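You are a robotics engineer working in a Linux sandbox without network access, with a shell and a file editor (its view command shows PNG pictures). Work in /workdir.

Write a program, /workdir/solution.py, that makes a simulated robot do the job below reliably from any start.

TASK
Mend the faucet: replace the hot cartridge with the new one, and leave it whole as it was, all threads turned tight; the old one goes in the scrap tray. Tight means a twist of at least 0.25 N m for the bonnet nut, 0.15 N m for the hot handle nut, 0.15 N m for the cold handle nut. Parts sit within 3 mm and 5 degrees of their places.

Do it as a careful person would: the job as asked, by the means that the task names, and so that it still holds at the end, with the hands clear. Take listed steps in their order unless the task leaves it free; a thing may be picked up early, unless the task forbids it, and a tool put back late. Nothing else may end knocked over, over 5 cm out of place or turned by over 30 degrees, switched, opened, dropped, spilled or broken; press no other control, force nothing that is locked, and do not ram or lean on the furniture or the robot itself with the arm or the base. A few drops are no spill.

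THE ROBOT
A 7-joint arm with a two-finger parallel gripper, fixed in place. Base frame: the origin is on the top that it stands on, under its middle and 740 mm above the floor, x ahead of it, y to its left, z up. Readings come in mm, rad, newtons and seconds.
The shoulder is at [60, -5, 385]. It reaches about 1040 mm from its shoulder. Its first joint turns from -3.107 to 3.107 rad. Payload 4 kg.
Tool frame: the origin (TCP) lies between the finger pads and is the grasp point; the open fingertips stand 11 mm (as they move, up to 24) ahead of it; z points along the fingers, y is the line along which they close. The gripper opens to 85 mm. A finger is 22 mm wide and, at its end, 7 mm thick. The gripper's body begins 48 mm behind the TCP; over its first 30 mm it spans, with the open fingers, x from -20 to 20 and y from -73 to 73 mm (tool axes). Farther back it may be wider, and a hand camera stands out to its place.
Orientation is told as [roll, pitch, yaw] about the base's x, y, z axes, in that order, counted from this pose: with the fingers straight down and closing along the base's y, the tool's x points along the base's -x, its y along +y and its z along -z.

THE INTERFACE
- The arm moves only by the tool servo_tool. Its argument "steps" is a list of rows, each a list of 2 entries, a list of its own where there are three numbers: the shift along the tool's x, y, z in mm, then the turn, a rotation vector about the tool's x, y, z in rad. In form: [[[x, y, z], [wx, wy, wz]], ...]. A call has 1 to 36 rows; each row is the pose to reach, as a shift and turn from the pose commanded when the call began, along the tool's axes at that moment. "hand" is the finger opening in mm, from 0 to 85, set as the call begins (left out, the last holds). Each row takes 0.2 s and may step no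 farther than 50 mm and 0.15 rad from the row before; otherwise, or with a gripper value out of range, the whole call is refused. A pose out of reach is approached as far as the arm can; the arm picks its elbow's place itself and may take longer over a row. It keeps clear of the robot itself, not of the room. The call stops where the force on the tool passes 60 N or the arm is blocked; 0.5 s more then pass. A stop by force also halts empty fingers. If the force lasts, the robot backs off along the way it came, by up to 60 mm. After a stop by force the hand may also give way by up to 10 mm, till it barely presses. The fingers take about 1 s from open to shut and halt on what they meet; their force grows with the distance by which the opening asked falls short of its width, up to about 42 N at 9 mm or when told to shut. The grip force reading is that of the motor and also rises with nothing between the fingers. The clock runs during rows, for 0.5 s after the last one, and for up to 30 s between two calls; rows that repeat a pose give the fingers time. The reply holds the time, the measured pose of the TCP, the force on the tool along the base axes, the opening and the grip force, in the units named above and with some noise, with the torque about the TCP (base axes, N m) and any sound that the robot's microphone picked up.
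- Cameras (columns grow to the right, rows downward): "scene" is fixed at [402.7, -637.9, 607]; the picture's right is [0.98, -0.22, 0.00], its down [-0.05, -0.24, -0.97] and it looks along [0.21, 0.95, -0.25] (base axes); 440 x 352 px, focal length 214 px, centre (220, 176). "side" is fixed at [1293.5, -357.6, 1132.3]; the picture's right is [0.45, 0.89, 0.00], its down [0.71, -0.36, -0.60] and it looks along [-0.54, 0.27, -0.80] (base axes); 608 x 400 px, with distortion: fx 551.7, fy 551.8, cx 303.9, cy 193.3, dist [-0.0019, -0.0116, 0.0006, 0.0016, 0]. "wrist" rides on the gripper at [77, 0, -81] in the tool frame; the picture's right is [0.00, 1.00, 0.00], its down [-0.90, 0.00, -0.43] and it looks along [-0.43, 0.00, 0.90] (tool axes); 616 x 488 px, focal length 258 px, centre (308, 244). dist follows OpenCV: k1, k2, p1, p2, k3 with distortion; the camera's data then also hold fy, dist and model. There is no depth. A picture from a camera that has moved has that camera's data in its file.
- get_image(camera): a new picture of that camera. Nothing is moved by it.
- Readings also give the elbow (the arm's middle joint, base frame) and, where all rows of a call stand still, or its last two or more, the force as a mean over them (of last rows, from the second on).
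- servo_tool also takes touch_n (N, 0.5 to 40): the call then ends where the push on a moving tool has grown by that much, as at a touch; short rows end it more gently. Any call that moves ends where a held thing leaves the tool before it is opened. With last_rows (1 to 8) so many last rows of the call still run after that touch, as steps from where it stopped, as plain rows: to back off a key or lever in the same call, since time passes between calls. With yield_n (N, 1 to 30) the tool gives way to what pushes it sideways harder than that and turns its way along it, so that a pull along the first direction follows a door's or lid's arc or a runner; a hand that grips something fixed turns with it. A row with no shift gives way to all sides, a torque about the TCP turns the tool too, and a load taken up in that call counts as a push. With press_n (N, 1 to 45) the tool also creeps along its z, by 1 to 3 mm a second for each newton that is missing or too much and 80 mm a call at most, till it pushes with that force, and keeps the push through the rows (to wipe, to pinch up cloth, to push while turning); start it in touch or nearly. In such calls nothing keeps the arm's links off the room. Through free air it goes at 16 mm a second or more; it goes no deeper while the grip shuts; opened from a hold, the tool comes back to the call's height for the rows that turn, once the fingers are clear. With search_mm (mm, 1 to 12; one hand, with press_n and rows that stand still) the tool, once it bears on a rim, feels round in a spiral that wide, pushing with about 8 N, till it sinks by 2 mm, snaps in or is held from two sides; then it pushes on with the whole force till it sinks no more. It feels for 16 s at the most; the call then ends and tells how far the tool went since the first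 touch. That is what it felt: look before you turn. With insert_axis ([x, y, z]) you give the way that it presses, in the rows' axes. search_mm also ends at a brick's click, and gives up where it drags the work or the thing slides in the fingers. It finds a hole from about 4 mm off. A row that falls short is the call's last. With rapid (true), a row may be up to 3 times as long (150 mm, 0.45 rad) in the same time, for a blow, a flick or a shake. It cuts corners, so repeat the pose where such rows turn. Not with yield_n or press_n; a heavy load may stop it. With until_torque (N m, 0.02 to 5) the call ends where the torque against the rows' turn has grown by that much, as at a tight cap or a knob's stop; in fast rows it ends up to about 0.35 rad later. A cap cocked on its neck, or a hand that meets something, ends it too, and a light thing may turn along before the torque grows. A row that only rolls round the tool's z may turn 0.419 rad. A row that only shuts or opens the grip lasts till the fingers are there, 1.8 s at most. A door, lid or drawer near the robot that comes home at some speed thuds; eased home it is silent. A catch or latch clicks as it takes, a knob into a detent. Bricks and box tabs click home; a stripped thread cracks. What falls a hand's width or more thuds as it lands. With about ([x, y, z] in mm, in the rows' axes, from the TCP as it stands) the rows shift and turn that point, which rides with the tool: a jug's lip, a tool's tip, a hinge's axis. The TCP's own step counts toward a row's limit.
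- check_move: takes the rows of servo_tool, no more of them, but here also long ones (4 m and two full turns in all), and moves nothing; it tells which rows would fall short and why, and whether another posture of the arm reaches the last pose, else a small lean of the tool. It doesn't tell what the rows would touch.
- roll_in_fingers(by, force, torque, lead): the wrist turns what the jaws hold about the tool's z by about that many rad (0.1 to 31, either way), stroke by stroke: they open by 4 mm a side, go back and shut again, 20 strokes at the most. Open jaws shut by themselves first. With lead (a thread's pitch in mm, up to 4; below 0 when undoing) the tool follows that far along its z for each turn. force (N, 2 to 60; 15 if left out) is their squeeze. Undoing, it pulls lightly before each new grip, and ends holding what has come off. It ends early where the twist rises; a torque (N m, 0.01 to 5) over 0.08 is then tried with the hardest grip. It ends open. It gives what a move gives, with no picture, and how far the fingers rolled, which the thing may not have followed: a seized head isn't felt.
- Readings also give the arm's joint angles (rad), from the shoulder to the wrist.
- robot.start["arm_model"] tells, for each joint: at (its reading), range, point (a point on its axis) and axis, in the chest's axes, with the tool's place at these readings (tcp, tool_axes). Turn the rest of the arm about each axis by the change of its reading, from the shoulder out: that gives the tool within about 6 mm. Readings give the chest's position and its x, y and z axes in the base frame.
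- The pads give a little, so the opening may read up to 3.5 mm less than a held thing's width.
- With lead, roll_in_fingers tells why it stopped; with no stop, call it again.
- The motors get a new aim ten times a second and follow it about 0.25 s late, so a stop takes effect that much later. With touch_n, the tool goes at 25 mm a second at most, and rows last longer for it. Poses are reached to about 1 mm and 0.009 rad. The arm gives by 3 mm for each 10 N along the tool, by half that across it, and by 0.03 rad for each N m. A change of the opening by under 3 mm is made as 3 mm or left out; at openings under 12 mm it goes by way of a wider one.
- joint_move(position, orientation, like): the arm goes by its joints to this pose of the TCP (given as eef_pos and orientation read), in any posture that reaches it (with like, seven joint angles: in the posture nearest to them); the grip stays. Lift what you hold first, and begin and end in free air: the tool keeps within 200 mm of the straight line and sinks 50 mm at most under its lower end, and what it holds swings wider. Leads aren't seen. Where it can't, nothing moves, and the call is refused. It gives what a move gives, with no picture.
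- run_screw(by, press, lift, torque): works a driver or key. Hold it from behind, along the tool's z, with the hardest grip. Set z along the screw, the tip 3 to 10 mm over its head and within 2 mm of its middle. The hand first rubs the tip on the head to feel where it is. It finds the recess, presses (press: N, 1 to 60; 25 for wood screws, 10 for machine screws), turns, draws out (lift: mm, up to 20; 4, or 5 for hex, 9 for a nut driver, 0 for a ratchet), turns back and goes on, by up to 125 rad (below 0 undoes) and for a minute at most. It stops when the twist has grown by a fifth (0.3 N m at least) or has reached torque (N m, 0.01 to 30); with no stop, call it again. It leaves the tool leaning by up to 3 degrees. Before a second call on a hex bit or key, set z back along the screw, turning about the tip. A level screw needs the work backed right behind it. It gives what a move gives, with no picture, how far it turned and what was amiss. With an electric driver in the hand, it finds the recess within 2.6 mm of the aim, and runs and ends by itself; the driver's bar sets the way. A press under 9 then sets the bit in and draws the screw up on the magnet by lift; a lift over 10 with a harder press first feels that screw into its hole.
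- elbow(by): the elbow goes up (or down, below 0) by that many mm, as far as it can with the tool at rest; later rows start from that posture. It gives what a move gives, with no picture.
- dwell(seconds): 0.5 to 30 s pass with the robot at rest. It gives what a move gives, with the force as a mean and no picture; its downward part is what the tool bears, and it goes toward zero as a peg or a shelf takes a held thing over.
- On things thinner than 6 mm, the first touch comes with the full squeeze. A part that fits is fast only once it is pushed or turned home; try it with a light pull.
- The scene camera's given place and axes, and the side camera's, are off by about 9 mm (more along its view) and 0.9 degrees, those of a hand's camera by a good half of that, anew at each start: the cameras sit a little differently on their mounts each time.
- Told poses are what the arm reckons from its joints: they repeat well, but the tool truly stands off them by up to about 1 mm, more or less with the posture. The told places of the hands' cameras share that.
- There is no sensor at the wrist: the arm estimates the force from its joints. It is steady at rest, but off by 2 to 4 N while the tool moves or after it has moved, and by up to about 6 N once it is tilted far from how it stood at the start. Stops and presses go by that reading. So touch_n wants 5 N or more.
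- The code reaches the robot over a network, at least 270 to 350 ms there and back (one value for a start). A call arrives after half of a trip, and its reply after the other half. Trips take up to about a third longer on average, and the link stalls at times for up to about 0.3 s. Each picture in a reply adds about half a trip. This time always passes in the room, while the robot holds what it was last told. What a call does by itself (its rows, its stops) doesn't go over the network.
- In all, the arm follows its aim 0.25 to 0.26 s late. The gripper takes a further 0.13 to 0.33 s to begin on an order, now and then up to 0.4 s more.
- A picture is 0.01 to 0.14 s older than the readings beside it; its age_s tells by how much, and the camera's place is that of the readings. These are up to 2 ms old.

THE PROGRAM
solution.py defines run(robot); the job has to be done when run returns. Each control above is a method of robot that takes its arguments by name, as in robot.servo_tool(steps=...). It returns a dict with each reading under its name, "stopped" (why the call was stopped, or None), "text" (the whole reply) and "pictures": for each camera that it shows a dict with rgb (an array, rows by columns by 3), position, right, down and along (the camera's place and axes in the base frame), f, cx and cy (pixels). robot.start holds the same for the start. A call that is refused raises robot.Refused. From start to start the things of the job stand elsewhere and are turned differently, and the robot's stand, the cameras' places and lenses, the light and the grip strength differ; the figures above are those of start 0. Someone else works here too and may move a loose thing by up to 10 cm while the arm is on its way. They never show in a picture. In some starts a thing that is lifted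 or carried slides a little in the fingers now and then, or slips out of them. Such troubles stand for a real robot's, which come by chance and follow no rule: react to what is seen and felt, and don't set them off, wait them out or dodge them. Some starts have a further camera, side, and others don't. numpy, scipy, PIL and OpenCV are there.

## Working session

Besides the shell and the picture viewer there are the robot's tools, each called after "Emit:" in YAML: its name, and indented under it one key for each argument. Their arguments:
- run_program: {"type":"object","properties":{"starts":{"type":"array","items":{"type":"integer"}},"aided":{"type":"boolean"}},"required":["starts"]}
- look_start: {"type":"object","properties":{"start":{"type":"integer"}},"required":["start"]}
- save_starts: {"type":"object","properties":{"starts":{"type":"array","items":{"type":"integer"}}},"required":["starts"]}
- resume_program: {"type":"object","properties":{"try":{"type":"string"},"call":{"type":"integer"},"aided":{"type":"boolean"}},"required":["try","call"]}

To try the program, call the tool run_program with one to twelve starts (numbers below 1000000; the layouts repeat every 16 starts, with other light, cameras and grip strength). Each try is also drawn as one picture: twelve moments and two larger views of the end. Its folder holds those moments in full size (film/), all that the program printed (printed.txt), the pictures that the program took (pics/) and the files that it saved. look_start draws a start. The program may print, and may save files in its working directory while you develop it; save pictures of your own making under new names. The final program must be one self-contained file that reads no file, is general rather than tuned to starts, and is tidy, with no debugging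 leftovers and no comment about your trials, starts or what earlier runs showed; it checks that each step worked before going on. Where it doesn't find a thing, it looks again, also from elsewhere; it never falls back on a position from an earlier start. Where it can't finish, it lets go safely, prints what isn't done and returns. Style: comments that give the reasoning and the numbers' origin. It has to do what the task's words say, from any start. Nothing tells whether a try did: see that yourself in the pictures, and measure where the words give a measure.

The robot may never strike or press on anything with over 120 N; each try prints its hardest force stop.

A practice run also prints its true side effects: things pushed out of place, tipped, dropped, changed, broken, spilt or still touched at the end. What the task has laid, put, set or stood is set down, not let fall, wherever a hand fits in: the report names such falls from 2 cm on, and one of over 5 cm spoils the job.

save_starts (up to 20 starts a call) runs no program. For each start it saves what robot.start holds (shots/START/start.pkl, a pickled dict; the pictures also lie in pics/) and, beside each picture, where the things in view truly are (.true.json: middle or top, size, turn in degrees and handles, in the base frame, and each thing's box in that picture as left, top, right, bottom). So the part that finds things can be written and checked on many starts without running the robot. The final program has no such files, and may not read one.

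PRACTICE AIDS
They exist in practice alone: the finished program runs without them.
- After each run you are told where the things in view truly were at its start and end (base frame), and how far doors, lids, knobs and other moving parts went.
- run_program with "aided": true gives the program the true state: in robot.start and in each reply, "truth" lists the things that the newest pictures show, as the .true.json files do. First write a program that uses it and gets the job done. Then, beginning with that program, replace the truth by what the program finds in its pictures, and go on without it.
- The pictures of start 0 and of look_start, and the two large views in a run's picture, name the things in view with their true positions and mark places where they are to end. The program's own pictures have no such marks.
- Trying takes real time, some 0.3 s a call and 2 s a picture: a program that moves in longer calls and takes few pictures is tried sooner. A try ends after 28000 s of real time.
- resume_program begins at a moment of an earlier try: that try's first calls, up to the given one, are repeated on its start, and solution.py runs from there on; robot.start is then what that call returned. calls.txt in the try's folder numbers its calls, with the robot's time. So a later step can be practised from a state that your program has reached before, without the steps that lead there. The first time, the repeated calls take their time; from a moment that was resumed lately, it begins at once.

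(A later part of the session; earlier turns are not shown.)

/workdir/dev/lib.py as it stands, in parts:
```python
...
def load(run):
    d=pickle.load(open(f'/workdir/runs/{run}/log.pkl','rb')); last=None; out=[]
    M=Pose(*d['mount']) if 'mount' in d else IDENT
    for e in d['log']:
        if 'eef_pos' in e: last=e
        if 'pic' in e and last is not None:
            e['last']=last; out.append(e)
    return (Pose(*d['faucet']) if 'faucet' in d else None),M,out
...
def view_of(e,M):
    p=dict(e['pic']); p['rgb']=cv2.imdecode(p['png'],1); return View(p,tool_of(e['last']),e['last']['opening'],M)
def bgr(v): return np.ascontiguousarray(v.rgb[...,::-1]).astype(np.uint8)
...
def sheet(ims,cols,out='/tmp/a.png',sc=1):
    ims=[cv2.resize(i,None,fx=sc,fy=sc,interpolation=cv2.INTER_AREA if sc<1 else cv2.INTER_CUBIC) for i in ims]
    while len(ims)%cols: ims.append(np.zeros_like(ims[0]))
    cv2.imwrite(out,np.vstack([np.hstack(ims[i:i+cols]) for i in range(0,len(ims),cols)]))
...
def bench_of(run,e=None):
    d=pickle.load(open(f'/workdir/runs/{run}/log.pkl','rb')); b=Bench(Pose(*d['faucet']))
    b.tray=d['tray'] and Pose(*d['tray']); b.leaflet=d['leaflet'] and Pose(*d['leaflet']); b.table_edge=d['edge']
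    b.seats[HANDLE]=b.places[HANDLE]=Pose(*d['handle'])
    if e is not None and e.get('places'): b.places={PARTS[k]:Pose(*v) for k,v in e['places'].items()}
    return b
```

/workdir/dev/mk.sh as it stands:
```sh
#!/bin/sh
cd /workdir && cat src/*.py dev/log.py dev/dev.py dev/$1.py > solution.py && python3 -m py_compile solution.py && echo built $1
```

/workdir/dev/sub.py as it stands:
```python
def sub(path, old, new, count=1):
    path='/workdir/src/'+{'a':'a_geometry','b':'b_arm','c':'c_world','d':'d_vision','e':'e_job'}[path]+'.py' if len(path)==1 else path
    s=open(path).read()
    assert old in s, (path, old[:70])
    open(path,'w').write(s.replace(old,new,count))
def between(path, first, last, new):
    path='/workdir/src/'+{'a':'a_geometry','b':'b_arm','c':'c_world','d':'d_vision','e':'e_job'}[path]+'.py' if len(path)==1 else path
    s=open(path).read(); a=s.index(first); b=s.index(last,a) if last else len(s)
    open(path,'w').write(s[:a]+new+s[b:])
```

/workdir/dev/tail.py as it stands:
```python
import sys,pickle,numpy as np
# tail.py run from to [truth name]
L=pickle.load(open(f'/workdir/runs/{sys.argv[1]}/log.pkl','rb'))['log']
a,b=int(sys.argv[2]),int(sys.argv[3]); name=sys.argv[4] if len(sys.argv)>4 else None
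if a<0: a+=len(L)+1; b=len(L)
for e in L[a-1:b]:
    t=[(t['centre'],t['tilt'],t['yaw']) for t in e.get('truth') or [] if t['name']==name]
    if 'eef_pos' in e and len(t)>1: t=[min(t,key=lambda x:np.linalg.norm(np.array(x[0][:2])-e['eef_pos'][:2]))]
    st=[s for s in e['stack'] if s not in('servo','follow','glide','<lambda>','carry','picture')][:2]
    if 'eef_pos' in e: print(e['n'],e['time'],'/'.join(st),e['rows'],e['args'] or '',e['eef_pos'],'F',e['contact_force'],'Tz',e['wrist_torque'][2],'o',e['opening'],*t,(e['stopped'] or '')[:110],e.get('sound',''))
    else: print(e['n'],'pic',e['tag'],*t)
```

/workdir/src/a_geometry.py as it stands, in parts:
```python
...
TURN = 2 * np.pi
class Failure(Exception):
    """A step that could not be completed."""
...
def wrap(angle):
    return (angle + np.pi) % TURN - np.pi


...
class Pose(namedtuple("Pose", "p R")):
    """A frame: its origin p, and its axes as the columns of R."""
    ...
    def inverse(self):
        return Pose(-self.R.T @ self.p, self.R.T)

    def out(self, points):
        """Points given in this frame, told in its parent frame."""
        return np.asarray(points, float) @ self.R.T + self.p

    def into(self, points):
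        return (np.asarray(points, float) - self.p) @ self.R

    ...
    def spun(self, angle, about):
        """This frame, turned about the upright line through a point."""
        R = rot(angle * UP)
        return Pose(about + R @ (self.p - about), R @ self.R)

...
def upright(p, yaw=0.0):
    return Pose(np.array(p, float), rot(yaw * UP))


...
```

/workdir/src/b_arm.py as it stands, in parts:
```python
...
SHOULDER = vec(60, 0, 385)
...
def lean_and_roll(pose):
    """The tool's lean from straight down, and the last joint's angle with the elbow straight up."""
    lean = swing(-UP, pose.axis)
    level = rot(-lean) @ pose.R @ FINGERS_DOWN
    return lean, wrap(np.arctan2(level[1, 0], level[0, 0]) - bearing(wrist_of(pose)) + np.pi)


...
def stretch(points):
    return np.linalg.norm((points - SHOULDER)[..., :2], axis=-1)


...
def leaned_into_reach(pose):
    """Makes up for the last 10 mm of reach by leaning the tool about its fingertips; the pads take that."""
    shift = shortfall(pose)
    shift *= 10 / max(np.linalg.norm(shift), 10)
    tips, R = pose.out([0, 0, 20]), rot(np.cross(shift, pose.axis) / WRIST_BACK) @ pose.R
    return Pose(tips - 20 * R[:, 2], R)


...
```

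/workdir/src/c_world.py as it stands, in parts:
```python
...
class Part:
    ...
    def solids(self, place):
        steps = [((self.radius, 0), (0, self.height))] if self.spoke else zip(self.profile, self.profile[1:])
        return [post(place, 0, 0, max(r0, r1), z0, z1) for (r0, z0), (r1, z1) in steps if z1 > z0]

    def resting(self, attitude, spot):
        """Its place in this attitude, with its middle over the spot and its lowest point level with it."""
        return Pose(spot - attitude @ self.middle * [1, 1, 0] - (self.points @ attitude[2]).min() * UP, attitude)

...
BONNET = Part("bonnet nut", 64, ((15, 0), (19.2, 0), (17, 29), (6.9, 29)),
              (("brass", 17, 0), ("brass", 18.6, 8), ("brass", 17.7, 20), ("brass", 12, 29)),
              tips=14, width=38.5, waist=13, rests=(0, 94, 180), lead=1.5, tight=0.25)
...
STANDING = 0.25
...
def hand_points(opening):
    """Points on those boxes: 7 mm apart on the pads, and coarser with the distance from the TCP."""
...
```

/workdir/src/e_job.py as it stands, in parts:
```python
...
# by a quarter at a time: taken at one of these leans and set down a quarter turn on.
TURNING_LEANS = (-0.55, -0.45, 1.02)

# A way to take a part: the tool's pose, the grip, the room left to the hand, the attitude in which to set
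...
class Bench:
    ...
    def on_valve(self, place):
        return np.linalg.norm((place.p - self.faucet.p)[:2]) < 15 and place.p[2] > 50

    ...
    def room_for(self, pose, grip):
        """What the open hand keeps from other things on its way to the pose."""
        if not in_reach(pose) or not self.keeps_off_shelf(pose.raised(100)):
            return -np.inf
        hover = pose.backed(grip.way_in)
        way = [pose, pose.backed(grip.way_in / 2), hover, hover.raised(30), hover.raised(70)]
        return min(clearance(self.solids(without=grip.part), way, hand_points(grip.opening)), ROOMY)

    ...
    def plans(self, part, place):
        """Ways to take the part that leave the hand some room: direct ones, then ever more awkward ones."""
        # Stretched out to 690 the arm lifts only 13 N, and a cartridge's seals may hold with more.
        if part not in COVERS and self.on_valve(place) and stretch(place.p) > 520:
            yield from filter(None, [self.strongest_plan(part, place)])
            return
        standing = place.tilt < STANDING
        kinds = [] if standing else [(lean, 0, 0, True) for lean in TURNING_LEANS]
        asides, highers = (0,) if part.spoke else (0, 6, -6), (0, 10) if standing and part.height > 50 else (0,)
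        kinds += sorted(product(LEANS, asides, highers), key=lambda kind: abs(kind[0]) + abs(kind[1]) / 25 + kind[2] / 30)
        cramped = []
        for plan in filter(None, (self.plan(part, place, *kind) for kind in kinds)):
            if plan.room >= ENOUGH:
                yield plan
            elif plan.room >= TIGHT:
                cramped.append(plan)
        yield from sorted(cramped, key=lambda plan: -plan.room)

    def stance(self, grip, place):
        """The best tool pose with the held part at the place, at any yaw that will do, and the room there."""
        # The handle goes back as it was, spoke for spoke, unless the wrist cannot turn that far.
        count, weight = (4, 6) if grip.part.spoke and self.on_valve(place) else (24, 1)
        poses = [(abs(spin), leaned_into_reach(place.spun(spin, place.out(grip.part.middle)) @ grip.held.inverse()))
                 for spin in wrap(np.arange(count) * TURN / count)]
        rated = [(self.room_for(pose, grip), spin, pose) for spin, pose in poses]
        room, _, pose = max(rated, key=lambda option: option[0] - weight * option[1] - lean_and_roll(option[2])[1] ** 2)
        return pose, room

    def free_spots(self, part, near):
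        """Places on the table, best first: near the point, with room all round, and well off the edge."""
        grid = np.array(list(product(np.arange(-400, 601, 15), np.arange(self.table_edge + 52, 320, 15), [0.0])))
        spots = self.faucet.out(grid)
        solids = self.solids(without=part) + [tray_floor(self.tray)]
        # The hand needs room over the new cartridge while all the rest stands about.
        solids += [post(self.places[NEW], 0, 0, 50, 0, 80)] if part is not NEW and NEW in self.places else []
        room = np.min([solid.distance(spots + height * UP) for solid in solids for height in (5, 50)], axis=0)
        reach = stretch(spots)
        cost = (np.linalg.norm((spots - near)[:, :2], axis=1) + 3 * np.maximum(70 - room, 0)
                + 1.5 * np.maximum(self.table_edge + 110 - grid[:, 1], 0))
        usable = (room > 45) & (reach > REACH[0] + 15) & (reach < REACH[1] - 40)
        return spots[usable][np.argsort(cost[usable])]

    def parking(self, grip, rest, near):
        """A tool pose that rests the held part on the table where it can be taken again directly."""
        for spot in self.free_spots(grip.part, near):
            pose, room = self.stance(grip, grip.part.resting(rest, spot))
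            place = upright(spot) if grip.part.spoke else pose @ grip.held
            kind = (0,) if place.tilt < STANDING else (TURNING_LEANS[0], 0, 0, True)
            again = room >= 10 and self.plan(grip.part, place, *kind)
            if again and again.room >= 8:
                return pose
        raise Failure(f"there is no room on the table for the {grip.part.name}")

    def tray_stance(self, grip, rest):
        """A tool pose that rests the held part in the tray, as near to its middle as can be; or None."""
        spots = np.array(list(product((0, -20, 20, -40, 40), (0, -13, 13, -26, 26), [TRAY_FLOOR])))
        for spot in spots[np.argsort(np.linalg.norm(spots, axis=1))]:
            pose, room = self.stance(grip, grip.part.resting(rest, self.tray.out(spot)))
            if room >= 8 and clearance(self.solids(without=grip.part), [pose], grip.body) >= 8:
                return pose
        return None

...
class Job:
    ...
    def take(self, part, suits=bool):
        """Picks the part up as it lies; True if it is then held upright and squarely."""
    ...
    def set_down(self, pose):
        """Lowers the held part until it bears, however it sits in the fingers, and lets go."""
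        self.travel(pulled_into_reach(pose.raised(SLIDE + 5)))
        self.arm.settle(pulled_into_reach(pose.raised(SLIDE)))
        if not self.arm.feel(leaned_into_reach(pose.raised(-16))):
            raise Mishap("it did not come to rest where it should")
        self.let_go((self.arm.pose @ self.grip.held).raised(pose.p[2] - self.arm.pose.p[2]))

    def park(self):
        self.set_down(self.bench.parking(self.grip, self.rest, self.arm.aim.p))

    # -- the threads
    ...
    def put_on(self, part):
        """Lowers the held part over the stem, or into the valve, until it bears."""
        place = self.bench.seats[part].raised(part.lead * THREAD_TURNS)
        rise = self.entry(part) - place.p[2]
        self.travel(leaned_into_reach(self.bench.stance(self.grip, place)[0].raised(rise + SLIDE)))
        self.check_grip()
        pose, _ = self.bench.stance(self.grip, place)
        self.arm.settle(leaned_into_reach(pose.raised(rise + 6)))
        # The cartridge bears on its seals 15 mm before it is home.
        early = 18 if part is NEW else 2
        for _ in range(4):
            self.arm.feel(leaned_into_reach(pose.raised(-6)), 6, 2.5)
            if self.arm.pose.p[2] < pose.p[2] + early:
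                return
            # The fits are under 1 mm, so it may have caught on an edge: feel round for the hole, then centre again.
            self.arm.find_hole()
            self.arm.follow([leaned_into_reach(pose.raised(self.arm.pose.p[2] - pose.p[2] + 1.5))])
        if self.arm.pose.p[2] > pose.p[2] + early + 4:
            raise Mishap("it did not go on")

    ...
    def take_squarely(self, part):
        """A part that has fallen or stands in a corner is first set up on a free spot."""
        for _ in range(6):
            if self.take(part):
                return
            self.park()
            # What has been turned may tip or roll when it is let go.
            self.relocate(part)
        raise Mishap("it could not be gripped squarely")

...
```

```bash
cd /workdir && head -c 5000 runs/029_start2/printed.txt; echo; echo ......; tail -n 40 runs/029_start2/printed.txt | cut -c1-200; echo; echo =====; cat runs/029_start12/printed.txt | cut -c1-200
```

```text
handle nut: test drop
  184 EXAMINE NO handle nut off [55.0, 18.0, -58.0] t 180 vs 90 0.18 8
  196 EXAMINE NO handle nut off [50.0, 86.0, -53.0] t 180 vs 0 0.21 41
  208 EXAMINE NO handle nut off [-0.0, -4.0, 0.0] t 180 vs 0 0.31 28
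  214 EXAMINE NO handle nut off [-158.0, 17.0, -5.0] t 180 vs 90 0.41 16
  227 EXAMINE NO handle nut off [246.0, -184.0, -0.0] t 180 vs 180 0.08 -63
  234 EXAMINE NO handle nut off [-342.0, -185.0, -0.0] t 180 vs 180 0.03 -89
  234 FAILED handle nut search budget {'name': 'hot handle nut', 'centre': [453.0, 88.0, 7.0], 'size': [25.0, 25.0, 14.0], 'yaw': -33.0, 'tilt': 180, 'foot_top_z': [0.0, 14.0]}
   cycle 157 handle nut 201 s
bonnet nut: test drop
  264 examine bonnet nut off [0.0, -1.0, 0.0] t 0 vs 0 0.68 452
   cycle 236 bonnet nut 101 s
new cartridge: test drop
  306 examine new cartridge off [-1.0, -0.0, -0.0] t 90 vs 90 0.48 424
  312 examine new cartridge off [-1.0, -0.0, -0.0] t 90 vs 90 0.49 438
  318 park new cartridge 90 -> 90
  329 examine new cartridge off [-1.0, -1.0, -0.0] t 90 vs 90 0.45 371
  335 examine new cartridge off [-1.0, -1.0, -0.0] t 90 vs 90 0.44 366
  341 park new cartridge 90 -> 0
  352 examine new cartridge off [1.0, -0.0, 1.0] t 0 vs 0 0.52 331
   cycle 278 new cartridge 240 s
trim bell: test drop
  393 examine trim bell off [-0.0, -1.0, 0.0] t 0 vs 0 0.58 567
   cycle 366 trim bell 103 s
cross handle: test drop
  435 examine cross handle off [0.0, -1.0, 0.0] t 0 vs 0 0.47 278
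  435 FAILED cross handle the hand cannot get at the cross handle
   cycle 407 cross handle 73 s
bonnet nut: test drop
  464 examine bonnet nut off [-1.0, -1.0, 1.0] t 18 vs 16 0.45 269
  470 examine bonnet nut off [-1.0, -1.0, 1.0] t 18 vs 16 0.45 271
  476 park bonnet nut 16 -> 0
  488 examine bonnet nut off [-0.0, -1.0, 1.0] t 19 vs 16 0.43 249
  494 examine bonnet nut off [-0.0, -1.0, 1.0] t 19 vs 16 0.45 264
  500 park bonnet nut 16 -> 0
  511 examine bonnet nut off [-0.0, -1.0, 1.0] t 19 vs 18 0.42 248
  517 examine bonnet nut off [-0.0, -1.0, 1.0] t 19 vs 17 0.45 268
  523 park bonnet nut 17 -> 0
  534 examine bonnet nut off [-1.0, -1.0, 1.0] t 19 vs 17 0.45 269
  540 examine bonnet nut off [-1.0, -1.0, 1.0] t 19 vs 17 0.46 274
  546 park bonnet nut 17 -> 0
  558 examine bonnet nut off [-0.0, -1.0, 1.0] t 19 vs 18 0.43 251
  564 examine bonnet nut off [-0.0, -1.0, 1.0] t 19 vs 17 0.44 258
  570 park bonnet nut 17 -> 0
  581 examine bonnet nut off [-0.0, -1.0, 1.0] t 18 vs 17 0.45 272
  587 examine bonnet nut off [-0.0, -1.0, 1.0] t 18 vs 17 0.45 272
  593 park bonnet nut 16 -> 0
  605 examine bonnet nut off [-0.0, -1.0, 2.0] t 18 vs 16 0.43 256
bonnet nut: it could not be gripped squarely
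  620 examine bonnet nut off [-0.0, -1.0, 1.0] t 18 vs 16 0.42 242
  626 examine bonnet nut off [-0.0, -1.0, 1.0] t 18 vs 16 0.43 254
  632 park bonnet nut 16 -> 0
  643 examine bonnet nut off [-0.0, -1.0, 1.0] t 19 vs 17 0.47 288
  649 examine bonnet nut off [-0.0, -1.0, 1.0] t 19 vs 17 0.46 280
  656 park bonnet nut 17 -> 0
  667 examine bonnet nut off [-0.0, -1.0, 2.0] t 18 vs 17 0.46 283
  673 examine bonnet nut off [-0.0, -1.0, 1.0] t 18 vs 17 0.47 284
  679 park bonnet nut 17 -> 0
  691 examine bonnet nut off [-1.0, -1.0, 2.0] t 18 vs 15 0.43 258
  697 examine bonnet nut off [-1.0, -1.0, 1.0] t 18 vs 17 0.44 258
  703 park bonnet nut 17 -> 0
  715 examine bonnet nut off [-0.0, -1.0, 2.0] t 19 vs 17 0.45 276
  721 examine bonnet nut off [-0.0, -2.0, 1.0] t 19 vs 17 0.46 282
  728 park bonnet nut 17 -> 0
  739 examine bonnet nut off [0.0, -1.0, 1.0] t 18 vs 17 0.46 281
  745 examine bonnet nut off [0.0, -1.0, 1.0] t 18 vs 17 0.46 280
  751 park bonnet nut 17 -> 0
  763 examine bonnet nut off [-1.0, -1.0, 1.0] t 18 vs 16 0.45 268
bonnet nut: it could not be gripped squarely
  778 examine bonnet nut off [-1.0, -1.0, 1.0] t 18 vs 17 0.45 267
  784 examine bonnet nut off [-1.0, -1.0, 1.0] t 18 vs 17 0.46 278
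  790 park bonnet nut 17 -> 0
  802 examine bonnet nut off [-1.0, -1.0, 0.0] t 18 vs 16 0.44 259
  808 examine bonnet nut off [-1.0, -1.0, 1.0] t 18 vs 15 0.46 275
  814 park bonnet nut 15 -> 0
  826 examine bonnet nut off [-0.0, -1.0, 1.0] t 18 vs 17 0.44 257
  832 examine bonnet nut off [-0.0, -1.0, 1.0] t 18 vs 16 0.45 261
  838 park bonnet nut 17 -> 0
  849 examine bonnet nut off [-0.0, -1.0, 1.0] t 18 vs 16 0.45 271
  855 examine bonnet nut off [0.0, -1.0, 2.0] t 18 vs 16 0.48 288
  861 park bonnet nut 16 -> 0
  872 examine bonnet nut off [-0.0, -1.0, 1.0] t 18 vs 17 0.47 287
  878 examine bonnet nut off [-0.0, -1.0, 2.0] t 18 vs 17 0.48 294
  885 park bonnet nut 17 -> 0
  896 examine bonnet nut off [-0.0, -1.0, 1.0] t 18 vs 17 0.43 257
  902 examine bonnet nut off [-0.0, -1.0, 1.0] t 18 vs 16 0.45 269
  908 park bonnet nut 16 -> 0
  919 examine bonnet nut off [-1.0, -1.0, 1.0] t 18 vs 17 0.46 277
bonnet nut: it could not be gripped squarely
  934 examine bonnet nut off [-0.0, -1.0, 1.0] t 18 vs 17 0.46 276
  940 examine bonnet nut off [-0.0, -1.0, 1.0] t 18 vs 17 0.46 275

......
  1986 park bonnet nut 16 -> 0
  1998 examine bonnet nut off [-1.0, -1.0, 1.0] t 18 vs 15 0.43 256
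  2004 examine bonnet nut off [-1.0, -1.0, 1.0] t 18 vs 16 0.46 269
  2010 park bonnet nut 16 -> 0
  2021 examine bonnet nut off [-0.0, -1.0, 1.0] t 18 vs 16 0.44 261
bonnet nut: it could not be gripped squarely
  2036 examine bonnet nut off [-0.0, -1.0, 1.0] t 18 vs 17 0.46 273
  2042 examine bonnet nut off [-0.0, -1.0, 1.0] t 18 vs 16 0.46 274
  2048 park bonnet nut 16 -> 0
  2060 examine bonnet nut off [-1.0, -1.0, 1.0] t 18 vs 16 0.44 263
  2066 examine bonnet nut off [-0.0, -1.0, 1.0] t 18 vs 16 0.46 273
  2072 park bonnet nut 16 -> 0
  2084 examine bonnet nut off [-1.0, -1.0, 1.0] t 18 vs 17 0.47 285
  2090 examine bonnet nut off [-1.0, -0.0, 1.0] t 18 vs 17 0.48 293
  2097 park bonnet nut 17 -> 0
  2109 examine bonnet nut off [-1.0, -1.0, 1.0] t 18 vs 17 0.45 266
  2115 examine bonnet nut off [-1.0, -1.0, 1.0] t 18 vs 16 0.46 274
  2121 park bonnet nut 16 -> 0
  2133 examine bonnet nut off [-1.0, -0.0, 1.0] t 18 vs 17 0.48 293
  2139 examine bonnet nut off [-1.0, -0.0, 2.0] t 18 vs 17 0.48 296
  2146 park bonnet nut 17 -> 0
  2157 examine bonnet nut off [-0.0, -0.0, 1.0] t 18 vs 16 0.45 278
  2163 examine bonnet nut off [-0.0, -1.0, 1.0] t 18 vs 16 0.48 292
  2170 park bonnet nut 16 -> 0
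  2181 examine bonnet nut off [-0.0, -1.0, 1.0] t 18 vs 17 0.44 266
bonnet nut: it could not be gripped squarely
  2181 FAILED bonnet nut twelve attempts went wrong
   cycle 437 bonnet nut 4312 s
new cartridge: test drop
  2210 examine new cartridge off [1.0, 1.0, -0.0] t 90 vs 90 0.50 431
  2216 examine new cartridge off [1.0, 1.0, -0.0] t 90 vs 90 0.49 421
  2216 FAILED new cartridge the hand cannot get at the new cartridge
   cycle 2183 new cartridge 91 s
trim bell: test drop
  2248 examine trim bell off [15.0, -9.0, 0.0] t 90 vs 91 0.31 127
  2254 examine trim bell off [-0.0, -1.0, 0.0] t 90 vs 91 0.43 252
  2254 FAILED trim bell the hand cannot get at the trim bell
   cycle 2218 trim bell 110 s
The faucet is mended.
calls 2258 cpu 514

=====
handle nut: test drop
  191 examine handle nut off [-0.0, -1.0, 0.0] t 0 vs 0 0.49 338
   cycle 161 handle nut 116 s
bonnet nut: test drop
  233 examine bonnet nut off [-1.0, -1.0, 0.0] t 180 vs 180 0.65 320
  239 examine bonnet nut off [-1.0, -1.0, 0.0] t 180 vs 180 0.63 310
  246 park bonnet nut 180 -> 180
  261 examine bonnet nut off [-0.0, 0.0, 0.0] t 180 vs 180 0.63 461
  267 examine bonnet nut off [-0.0, 0.0, 0.0] t 180 vs 180 0.63 461
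  273 park bonnet nut 180 -> 90
  273 FAILED bonnet nut there is no room on the table for the bonnet nut
  274 park bonnet nut 180 -> 90
Stopped: there is no room on the table for the bonnet nut. Not done: x, x, x, x, x, x, x, x, x.
  275 park bonnet nut 180 -> 90
calls 282 cpu 87
```

```bash
cd /workdir && rm -f /tmp/a.png && cat > /tmp/s.py <<'E'
from lib import *
F,M,E=load('029_start2')
want=[184,208,435,464,488,511,2216,2254]
ims=[]
for w in want:
    e=min(E,key=lambda e:abs(e['n']-w)); v=view_of(e,M); im=bgr(v); cv2.putText(im,str(e['n']),(10,30),0,1,(0,0,255),2); ims.append(im)
sheet(ims,3,sc=0.9)
E
PYTHONPATH=dev python3 /tmp/s.py; python3 dev/tail.py 029_start2 464 490 'bonnet nut' | cut -c1-220
```

```text
464 pic  ([690.0, 147.0, 20.0], 18, 178.0)
465 1147.8 travel/look_from 5  [681.4, 169.8, 104.6] F [0.8, -0.3, -0.3] Tz -0.15 o 19.9 ([690.0, 147.0, 20.0], 18, 178.0)  
466 pic  ([690.0, 147.0, 20.0], 18, 178.0)
467 1152.6 travel/look_from 16  [666.9, 142.2, 104.0] F [1.1, 1.6, -0.1] Tz -0.25 o 19.9 ([690.0, 147.0, 20.0], 18, 178.0)  
468 pic  ([690.0, 147.0, 20.0], 18, 178.0)
469 1157.2 travel/look_from 16  [692.3, 123.4, 104.6] F [-1.0, -0.1, -1.0] Tz -0.23 o 19.9 ([690.0, 147.0, 20.0], 18, 178.0)  
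470 pic  ([690.0, 147.0, 20.0], 18, 178.0)
471 1160.6 grip/hover 1 {'hand': 62.0} [692.2, 123.4, 104.3] F [-1.0, -0.1, -1.0] Tz -0.24 o 61.9 ([690.0, 147.0, 20.0], 18, 178.0)  
472 1163.5 travel/hover 10  [690.0, 147.2, 72.0] F [-0.2, -0.3, 0.5] Tz -0.14 o 61.9 ([690.0, 147.0, 20.0], 18, 178.0)  
473 1164.7 line/settle 2  [690.3, 147.5, 67.3] F [-0.6, 0.3, 2.0] Tz -0.09 o 61.9 ([690.0, 147.0, 20.0], 18, 178.0)  
474 1167.6 feel/go_round 10 {'touch_n': 8} [690.4, 147.9, 33.8] F [0.1, 0.0, 1.3] Tz -0.19 o 61.9 ([690.0, 147.0, 20.0], 18, 178.0)  
475 1169.5 grip/close_on 1 {'hand': 0.0} [690.3, 147.4, 33.4] F [0.2, -0.3, 0.8] Tz -0.37 o 38.8 ([690.0, 147.0, 20.0], 18, 177.0)  
476 1173.9 lift_off/take 10  [690.0, 147.6, 96.9] F [-0.1, -0.1, -1.0] Tz -0.37 o 38.8 ([690.0, 147.0, 83.0], 18, 177.0)  
477 1179.8 travel/set_down 22  [686.9, 146.6, 68.6] F [0.2, -0.2, 0.3] Tz -0.04 o 38.8 ([688.0, 143.0, 55.0], 2, 59.0)  
478 1181.1 travel/set_down 2  [686.8, 146.5, 68.3] F [0.2, -0.2, 0.3] Tz -0.04 o 38.8 ([688.0, 143.0, 55.0], 2, 59.0)  
479 1182.4 line/settle 2  [686.8, 147.0, 63.3] F [0.1, -0.5, 0.5] Tz -0.11 o 38.8 ([688.0, 144.0, 50.0], 2, 59.0)  
480 1186.4 feel/set_down 22 {'touch_n': 6.0} [687.4, 147.2, 39.1] F [-0.9, -0.1, 2.3] Tz -0.02 o 38.8 ([689.0, 144.0, 26.0], 2, 59.0) stopped in row 16: the force on the tool changed by as much as was asked; the commande
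481 1188.1 grip/let_go 1 {'hand': 62.0} [687.5, 147.3, 39.1] F [-0.6, -0.1, 1.4] Tz -0.01 o 61.9 ([692.0, 144.0, 20.0], 19, 56.0)  
482 1189.9 line/back_off 5  [682.5, 156.6, 75.6] F [0.4, 0.1, -0.5] Tz -0.14 o 61.9 ([692.0, 144.0, 20.0], 19, 56.0)  
483 1192.2 travel/look_from 7  [680.0, 165.9, 99.7] F [-0.4, -0.3, -0.3] Tz -0.24 o 61.9 ([692.0, 144.0, 20.0], 19, 56.0)  
484 pic  ([692.0, 144.0, 20.0], 19, 56.0)
485 1197.0 travel/look_from 16  [664.9, 137.5, 99.9] F [-0.4, -0.7, -0.3] Tz -0.18 o 61.9 ([692.0, 144.0, 20.0], 19, 56.0)  
486 pic  ([692.0, 144.0, 20.0], 19, 56.0)
487 1201.7 travel/look_from 16  [690.6, 118.2, 99.1] F [-1.2, 0.6, 0.6] Tz -0.21 o 61.9 ([692.0, 144.0, 20.0], 19, 56.0)  
488 pic  ([692.0, 144.0, 20.0], 19, 56.0)
489 1205.2 travel/look_from 5  [693.6, 120.4, 104.5] F [0.1, -0.4, -0.4] Tz -0.23 o 61.9 ([692.0, 144.0, 20.0], 19, 56.0)  
490 pic  ([692.0, 144.0, 20.0], 19, 56.0)Traceback (most recent call last):
  File "/tmp/s.py", line 1, in <module>
    from lib import *
  File "/workdir/dev/lib.py", line 3, in <module>
    for _f in sorted(glob.glob('/workdir/src/*.py')): exec(compile(open(_f).read(),_f,'exec'))
                                                      ~~~~^^^^^^^^^^^^^^^^^^^^^^^^^^^^^^^^^^^^
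  File "/workdir/src/a_geometry.py", line 14, in <module>
    import cv2
ModuleNotFoundError: No module named 'cv2'
```

View /tmp/a.png

```text
The path /tmp/a.png does not exist. Please provide a valid path.
```

```bash
cd /workdir && rm -f /tmp/a.png && echo $PYTHONPATH && cat > dev/py <<'E'
#!/bin/sh
# runs python code from stdin with lib loaded
cd /workdir && rm -f /tmp/a.png && (echo "exec(open('/workdir/dev/lib.py').read())"; cat) > /tmp/_s.py && python3 /tmp/_s.py "$@"
E
chmod +x dev/py; dev/py <<'E'
F,M,E=load('029_start2')
want=[184,208,435,464,488,511,2216,2254]
ims=[]
for w in want:
    e=min(E,key=lambda e:abs(e['n']-w)); v=view_of(e,M); im=bgr(v); cv2.putText(im,str(e['n']),(10,30),0,1,(0,0,255),2); ims.append(im)
sheet(ims,3,sc=0.9)
E
```

```text
(no output)
```

View /tmp/a.png

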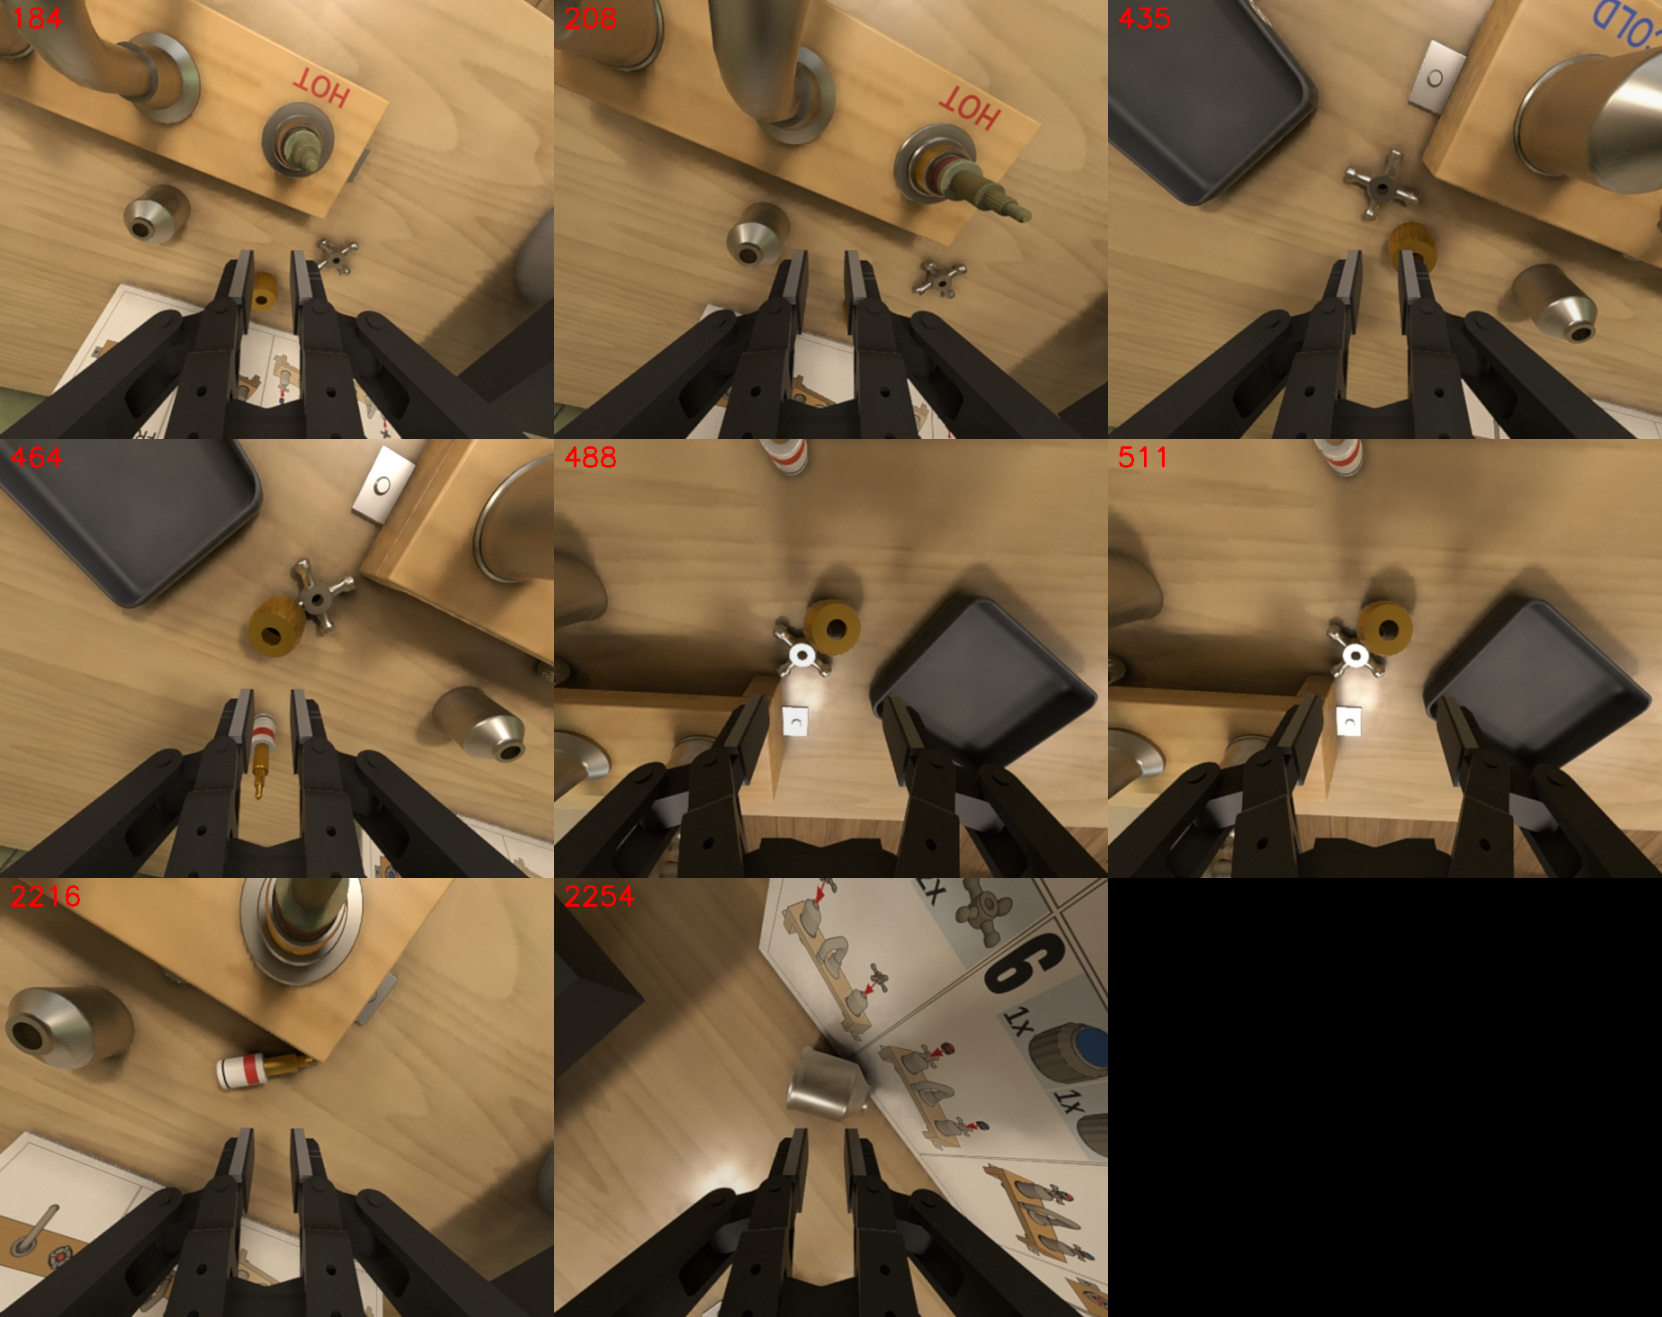

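```bash
cd /workdir; python3 dev/tail.py 029_start12 267 282 'bonnet nut' | cut -c1-200
```

```text
267 pic  ([381.0, 142.0, 15.0], 180, 165.0)
268 652.3 grip/hover 1 {'hand': 62.0} [387.2, 118.1, 100.0] F [-0.9, 0.0, -1.2] Tz 0.02 o 61.9 ([381.0, 142.0, 15.0], 180, 165.0)  
269 657.4 travel/hover 18  [355.0, 152.3, 61.8] F [0.2, -1.0, -0.7] Tz -0.01 o 61.9 ([381.0, 142.0, 15.0], 180, 165.0)  
270 658.6 line/settle 2  [356.6, 151.1, 59.3] F [0.3, 0.8, -0.1] Tz -0.17 o 61.9 ([381.0, 142.0, 15.0], 180, 165.0)  
271 661.5 feel/go_round 10 {'touch_n': 8} [373.3, 143.8, 30.0] F [-0.9, 0.1, -1.0] Tz -0.1 o 61.9 ([381.0, 142.0, 15.0], 180, 165.0)  
272 663.3 grip/close_on 1 {'hand': 0.0} [373.3, 143.9, 30.2] F [-0.7, 0.2, -1.0] Tz -0.13 o 38.9 ([381.0, 142.0, 15.0], 180, 165.0)  
273 667.6 lift_off/take 9  [373.9, 144.6, 92.7] F [-0.4, 0.6, -1.4] Tz -0.2 o 38.9 ([381.0, 142.0, 77.0], 180, 165.0)  
274 680.6 lift_off/free_hand 10  [373.6, 145.4, 156.0] F [0.1, 0.5, -1.4] Tz -0.16 o 38.9 ([381.0, 143.0, 140.0], 180, 165.0)  
275 693.5 lift_off/free_hand 10  [373.2, 145.7, 218.7] F [0.4, -0.7, -2.3] Tz -0.08 o 38.9 ([380.0, 144.0, 203.0], 180, 165.0)  
276 707.4 feel/stand_clear 22 {'touch_n': 6.0} [373.5, 145.1, 175.3] F [-0.3, 0.3, 0.0] Tz 0.0 o 38.9 ([381.0, 143.0, 159.0], 180, 165.0)  
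277 712.6 feel/stand_clear 22 {'touch_n': 6.0} [373.3, 145.4, 131.5] F [0.7, -0.7, -1.5] Tz -0.15 o 38.9 ([381.0, 143.0, 116.0], 180, 165.0)  
278 717.9 feel/stand_clear 22 {'touch_n': 6.0} [373.4, 145.3, 87.6] F [-1.9, 0.2, -1.7] Tz -0.12 o 38.9 ([381.0, 143.0, 72.0], 180, 165.0)  
279 723.1 feel/stand_clear 22 {'touch_n': 6.0} [373.5, 144.3, 43.7] F [0.2, -0.1, -1.1] Tz -0.05 o 38.9 ([381.0, 142.0, 28.0], 180, 165.0)  
280 725.9 feel/stand_clear 23 {'touch_n': 6.0} [373.4, 144.6, 30.3] F [-0.5, 0.0, 0.8] Tz -0.02 o 38.9 ([381.0, 142.0, 15.0], 180, 165.0) stopped in row 9: the force on the tool changed by as much as 
281 727.5 grip/stand_clear 1 {'hand': 58.9} [373.4, 144.6, 30.3] F [-0.3, -0.3, 0.7] Tz -0.02 o 59.3 ([381.0, 142.0, 15.0], 180, 165.0)  
282 732.1 stand_clear/run 19  [356.4, 156.6, 340.0] F [0.0, 0.5, -2.1] Tz -0.2 o 59.3 ([381.0, 142.0, 15.0], 180, 165.0)  
```

```bash
cd /workdir && dev/py <<'E'
import time
F,M,E=load('029_start12')
e=[e for e in E if e['n']==267][0]
b=bench_of('029_start12',e)
print({p.name:np.round(F.into(x.p)).tolist() for p,x in b.places.items()}, F.into(SHOULDER), b.table_edge)
fit=e['fits'][-1]; print(fit[0],fit[3:])
place=Pose(*fit[2]); b.places[BONNET]=place
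plan=next(b.plans(BONNET,place)); print('lean',lean_and_roll(plan.pose),plan.room,plan.direct,np.round(plan.rest,2), 'tool',np.round(plan.pose.p))
del b.places[BONNET]
grip=plan.grip
spots=b.free_spots(BONNET,plan.pose.p); print(len(spots))
t=time.time()
for spot in spots[::max(len(spots)//40,1)]:
    pose,room=b.stance(grip,BONNET.resting(plan.rest,spot))
    pl=pose@grip.held
    again=b.plan(BONNET,pl,TURNING_LEANS[0],0,0,True)
    print(np.round(F.into(spot)),round(stretch(spot)),round(room,1),np.round(np.linalg.norm(lean_and_roll(pose)[0]),2),np.round(lean_and_roll(pose)[1],2),again and round(again.room,1))
print(time.time()-t)
E
```

```text
{'old cartridge': [0.0, 0.0, 56.0], 'new cartridge': [358.0, -25.0, 0.0], 'cross handle': [21.0, 117.0, 0.0], 'trim bell': [126.0, 117.0, 0.0], 'handle nut': [-144.0, 87.0, -0.0], 'bonnet nut': [-68.0, 102.0, 29.0]} [-389.4082733   -40.55452906  385.        ] -160.0
bonnet nut (np.float64(460.8228330296861), np.float64(0.6333655211007576), np.float64(0.9999999999999999))
lean (array([-0.14235047, -0.5312592 ,  0.        ]), np.float64(2.009125447075438)) 15.0 True [[-0.07  0.25 -0.97]
 [-0.25  0.93  0.26]
 [ 0.97  0.26  0.  ]] tool [373. 144.  30.]
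112
[-70. 102.   0.] 350 -8.4 1.02 1.55 -29.8
[-70. 117.   0.] 356 -5.8 1.02 1.49 -38.0
[-85.  87.   0.] 330 -inf 1.02 2.78 -inf
[-55. 117.   0.] 370 0.0 1.02 -1.23 4.0
[-130.   12.    0.] 265 -inf 1.02 2.92 -inf
[-115.  -48.    0.] 275 -inf 1.02 3.03 -inf
[-115.  -78.    0.] 277 -inf 1.02 3.08 -inf
[-235.  177.    0.] 267 -inf 1.02 2.55 -47.0
[-235.  207.    0.] 292 -inf 1.02 2.49 -33.8
[-100.  -78.    0.] 292 -inf 1.02 3.07 -inf
[-115.  -93.    0.] 279 -inf 1.02 3.11 -inf
[-130.  -93.    0.] 265 -inf 1.02 3.11 -inf
[-100.  -93.    0.] 294 -inf 1.02 3.1 -inf
[-235.  252.    0.] 331 -16.3 1.02 1.49 -23.4
[-280.  297.    0.] 355 -35.8 1.02 1.48 15.0
[-280.  312.    0.] 369 -32.0 1.02 1.41 15.0
[-250.  267.    0.] 338 -30.7 1.03 1.39 -10.2
[-295.  297.    0.] 351 -47.0 1.02 1.45 15.0
[-265.  282.    0.] 346 -27.0 1.02 1.57 14.6
[-295.  312.    0.] 365 -41.6 1.02 1.37 15.0
[ -85. -108.    0.] 312 -19.3 1.03 1.6 -9.8
[-250.  312.    0.] 379 -24.6 1.02 1.46 -3.2
[-235.  282.    0.] 358 -16.3 1.02 1.3 -24.7
[-310.  312.    0.] 361 -33.3 1.02 1.63 15.0
[215. 132.   0.] 629 -12.8 1.02 0.85 -inf
[-280.  282.    0.] 341 -39.0 1.02 1.55 15.0
[-325.  312.    0.] 358 -43.1 1.02 1.6 15.0
[230. 132.   0.] 643 -7.7 1.02 -0.02 -inf
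[200. 102.   0.] 606 -10.2 1.02 0.05 -inf
[-340.  297.    0.] 341 -48.5 1.02 1.63 15.0
[ -55. -108.    0.] 341 -3.6 1.02 1.4 -11.6
[200. 117.   0.] 610 -10.7 1.02 0.0 -inf
[ -25. -108.    0.] 371 15.0 1.02 1.56 -11.8
[260. 117.   0.] 668 -6.1 1.02 -0.4 -inf
[215. 102.   0.] 621 -14.0 1.02 0.06 -inf
[-355.  297.    0.] 339 -48.5 1.02 1.59 15.0
[260. 132.   0.] 672 -6.1 1.02 0.01 -inf
[   5. -108.    0.] 400 15.0 1.02 1.46 -10.3
[-325.  282.    0.] 329 -52.5 1.02 1.47 15.0
[-370.  312.    0.] 353 -50.5 1.02 1.49 15.0
[215. 147.   0.] 633 -14.0 1.02 0.39 -inf
[  50. -108.    0.] 445 15.0 1.02 1.33 -24.7
[-385.  297.    0.] 338 -52.2 1.02 1.51 15.0
[-385.  312.    0.] 353 -52.1 1.02 1.44 15.0
[245. 147.   0.] 662 -6.1 1.02 -0.04 -inf
[-400.  297.    0.] 338 -52.2 1.02 1.46 15.0
[260. 102.   0.] 665 -6.7 1.02 -0.37 -inf
[260. 147.   0.] 676 -4.0 1.02 -0.03 -inf
[  65. -108.    0.] 459 15.0 1.02 1.3 -26.6
[-400.  282.    0.] 323 -52.2 1.02 1.54 15.0
[ 155. -108.    0.] 549 -7.3 1.02 1.44 -25.8
[ 170. -108.    0.] 563 -1.4 1.02 1.42 -20.1
[ 185. -108.    0.] 578 -4.8 1.02 1.4 -24.9
[ 215. -108.    0.] 608 11.1 1.02 1.36 -inf
[ 245. -108.    0.] 638 15.0 1.02 1.33 -inf
[ 260. -108.    0.] 653 15.0 1.02 1.32 -inf
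4.872107982635498
```

```bash
cd /workdir && python3 - <<'E'
import pickle,glob,os
for r in sorted(glob.glob('runs/*/log.pkl')):
    if r[5:8]>='020':
        d=pickle.load(open(r,'rb')); print(r[5:-8], 'faucet' in d and 'edge' in d, len(d['log']), os.path.getsize(r)//1000000,'MB')
E
df -h /workdir | tail -1
```

```text
020_start3 True 346 20 MB
020_start5 True 420 37 MB
021_start0 True 325 27 MB
021_start6 True 258 27 MB
021_start7 True 280 35 MB
022_start10 True 383 19 MB
022_start11 True 200 9 MB
022_start4 True 315 32 MB
022_start9 True 347 23 MB
025_start11 True 381 24 MB
025_start4 True 141 8 MB
026_start20 True 513 41 MB
026_start36 True 357 19 MB
026_start4 True 281 16 MB
028_start13 True 377 20 MB
028_start20 True 446 29 MB
028_start4 True 758 84 MB
029_start12 True 282 21 MB
029_start2 True 2258 217 MB
/dev/vda        252G  3.9G   78G   5% /
```

```bash
cd /workdir && python3 - <<'E'
exec(open('dev/sub.py').read())
between('e','    def stance(self','    def free_spots','''    def stances(self, grip, place):
        """Tool poses with the held part at the place, at any yaw that will do, best first: (pose, room)."""
        # The handle goes back as it was, spoke for spoke, unless the wrist cannot turn that far.
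        count, weight = (4, 6) if grip.part.spoke and self.on_valve(place) else (24, 1)
        options = []
        for spin in wrap(np.arange(count) * TURN / count):
            pose = leaned_into_reach(place.spun(spin, place.out(grip.part.middle)) @ grip.held.inverse())
            room = self.room_for(pose, grip)
            options.append((weight * abs(spin) + lean_and_roll(pose)[1] ** 2 - room, pose, room))
        return [option[1:] for option in sorted(options, key=lambda option: option[0])]

''')
between('e','    def parking(self','    def tray_stance','''    def parking(self, grip, rest, near):
        """A tool pose that rests the held part on the table, if possible where it can be taken directly; or None."""
        def handy(place):
            kinds = [(0,)] if place.tilt < STANDING else TURNING
            return any(plan and plan.room >= 8 for plan in (self.plan(grip.part, place, *kind) for kind in kinds))

        second_best = None
        for spot in self.free_spots(grip.part, near):
            poses = [pose for pose, room in self.stances(grip, grip.part.resting(rest, spot)) if room >= 10]
            # Where it ends on its side, the way that it points decides whether it can be turned further.
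            for pose in poses[:1] if grip.part.spoke or abs(rest[2, 2]) > 0.9 else poses:
                if handy(upright(spot) if grip.part.spoke else pose @ grip.held):
                    return pose
                second_best = second_best or pose
        return second_best

''')
sub('e','''TURNING_LEANS = (-0.55, -0.45, 1.02)
''','''TURNING = [(lean, 0, 0, True) for lean in (-0.55, -0.45, 1.02)]
''')
sub('e','kinds = [] if standing else [(lean, 0, 0, True) for lean in TURNING_LEANS]','kinds = [] if standing else list(TURNING)')
sub('e','pose, room = self.stance(grip, grip.part.resting(rest, self.tray.out(spot)))','pose, room = self.stances(grip, grip.part.resting(rest, self.tray.out(spot)))[0]')
sub('e','self.bench.stance(self.grip, place)[0].raised','self.bench.stances(self.grip, place)[0][0].raised')
sub('e','pose, _ = self.bench.stance(self.grip, place)','pose, _ = self.bench.stances(self.grip, place)[0]')
sub('e','''        self.set_down(self.bench.parking(self.grip, self.rest, self.arm.aim.p))
''','''        pose = self.bench.parking(self.grip, self.rest, self.arm.aim.p)
        if pose is None:
            raise Failure(f"there is no room on the table for the {self.grip.part.name}")
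        self.set_down(pose)
''')
sub('e','''            if self.take(part):
                return
''','''            if self.take(part, lambda plan: abs(plan.rest[2, 2] - self.bench.places[part].R[2, 2]) < 0.3
                         or self.bench.parking(plan.grip, plan.rest, plan.pose.p)):
                return
''')
E
dev/py <<'E'
import time
F,M,E=load('029_start12')
e=[e for e in E if e['n']==267][0]
b=bench_of('029_start12',e)
fit=e['fits'][-1]; place=Pose(*fit[2]); b.places[BONNET]=place
print(len(hand_points(62)),len(b.solids()))
for k in range(3):
    t=time.time()
    plan=next(b.plans(BONNET,place)); print('lean',np.round(lean_and_roll(plan.pose)[0],2),plan.room,plan.direct, round(time.time()-t,1))
    pose=b.parking(plan.grip,plan.rest,plan.pose.p); place=b.places[BONNET]=pose@plan.grip.held
    print(np.round(F.into(place.p)),np.degrees(place.tilt),round(time.time()-t,1))
E
```

```text
1254 38
lean [-0.14 -0.53  0.  ] 15.0 True 0.4
[ -53. -115.   19.] 90.0 9.3
lean [0. 0. 0.] 7.143187097545588 False 0.1
[-44. -94.  19.] 90.0 0.5
lean [ 0.53  0.14 -0.  ] 15.0 True 0.0
[ -25. -108.    0.] 0.0 0.5
```

```bash
cd /workdir && dev/mk.sh t5 && cat dev/t5.py
```

```text
built t5
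```

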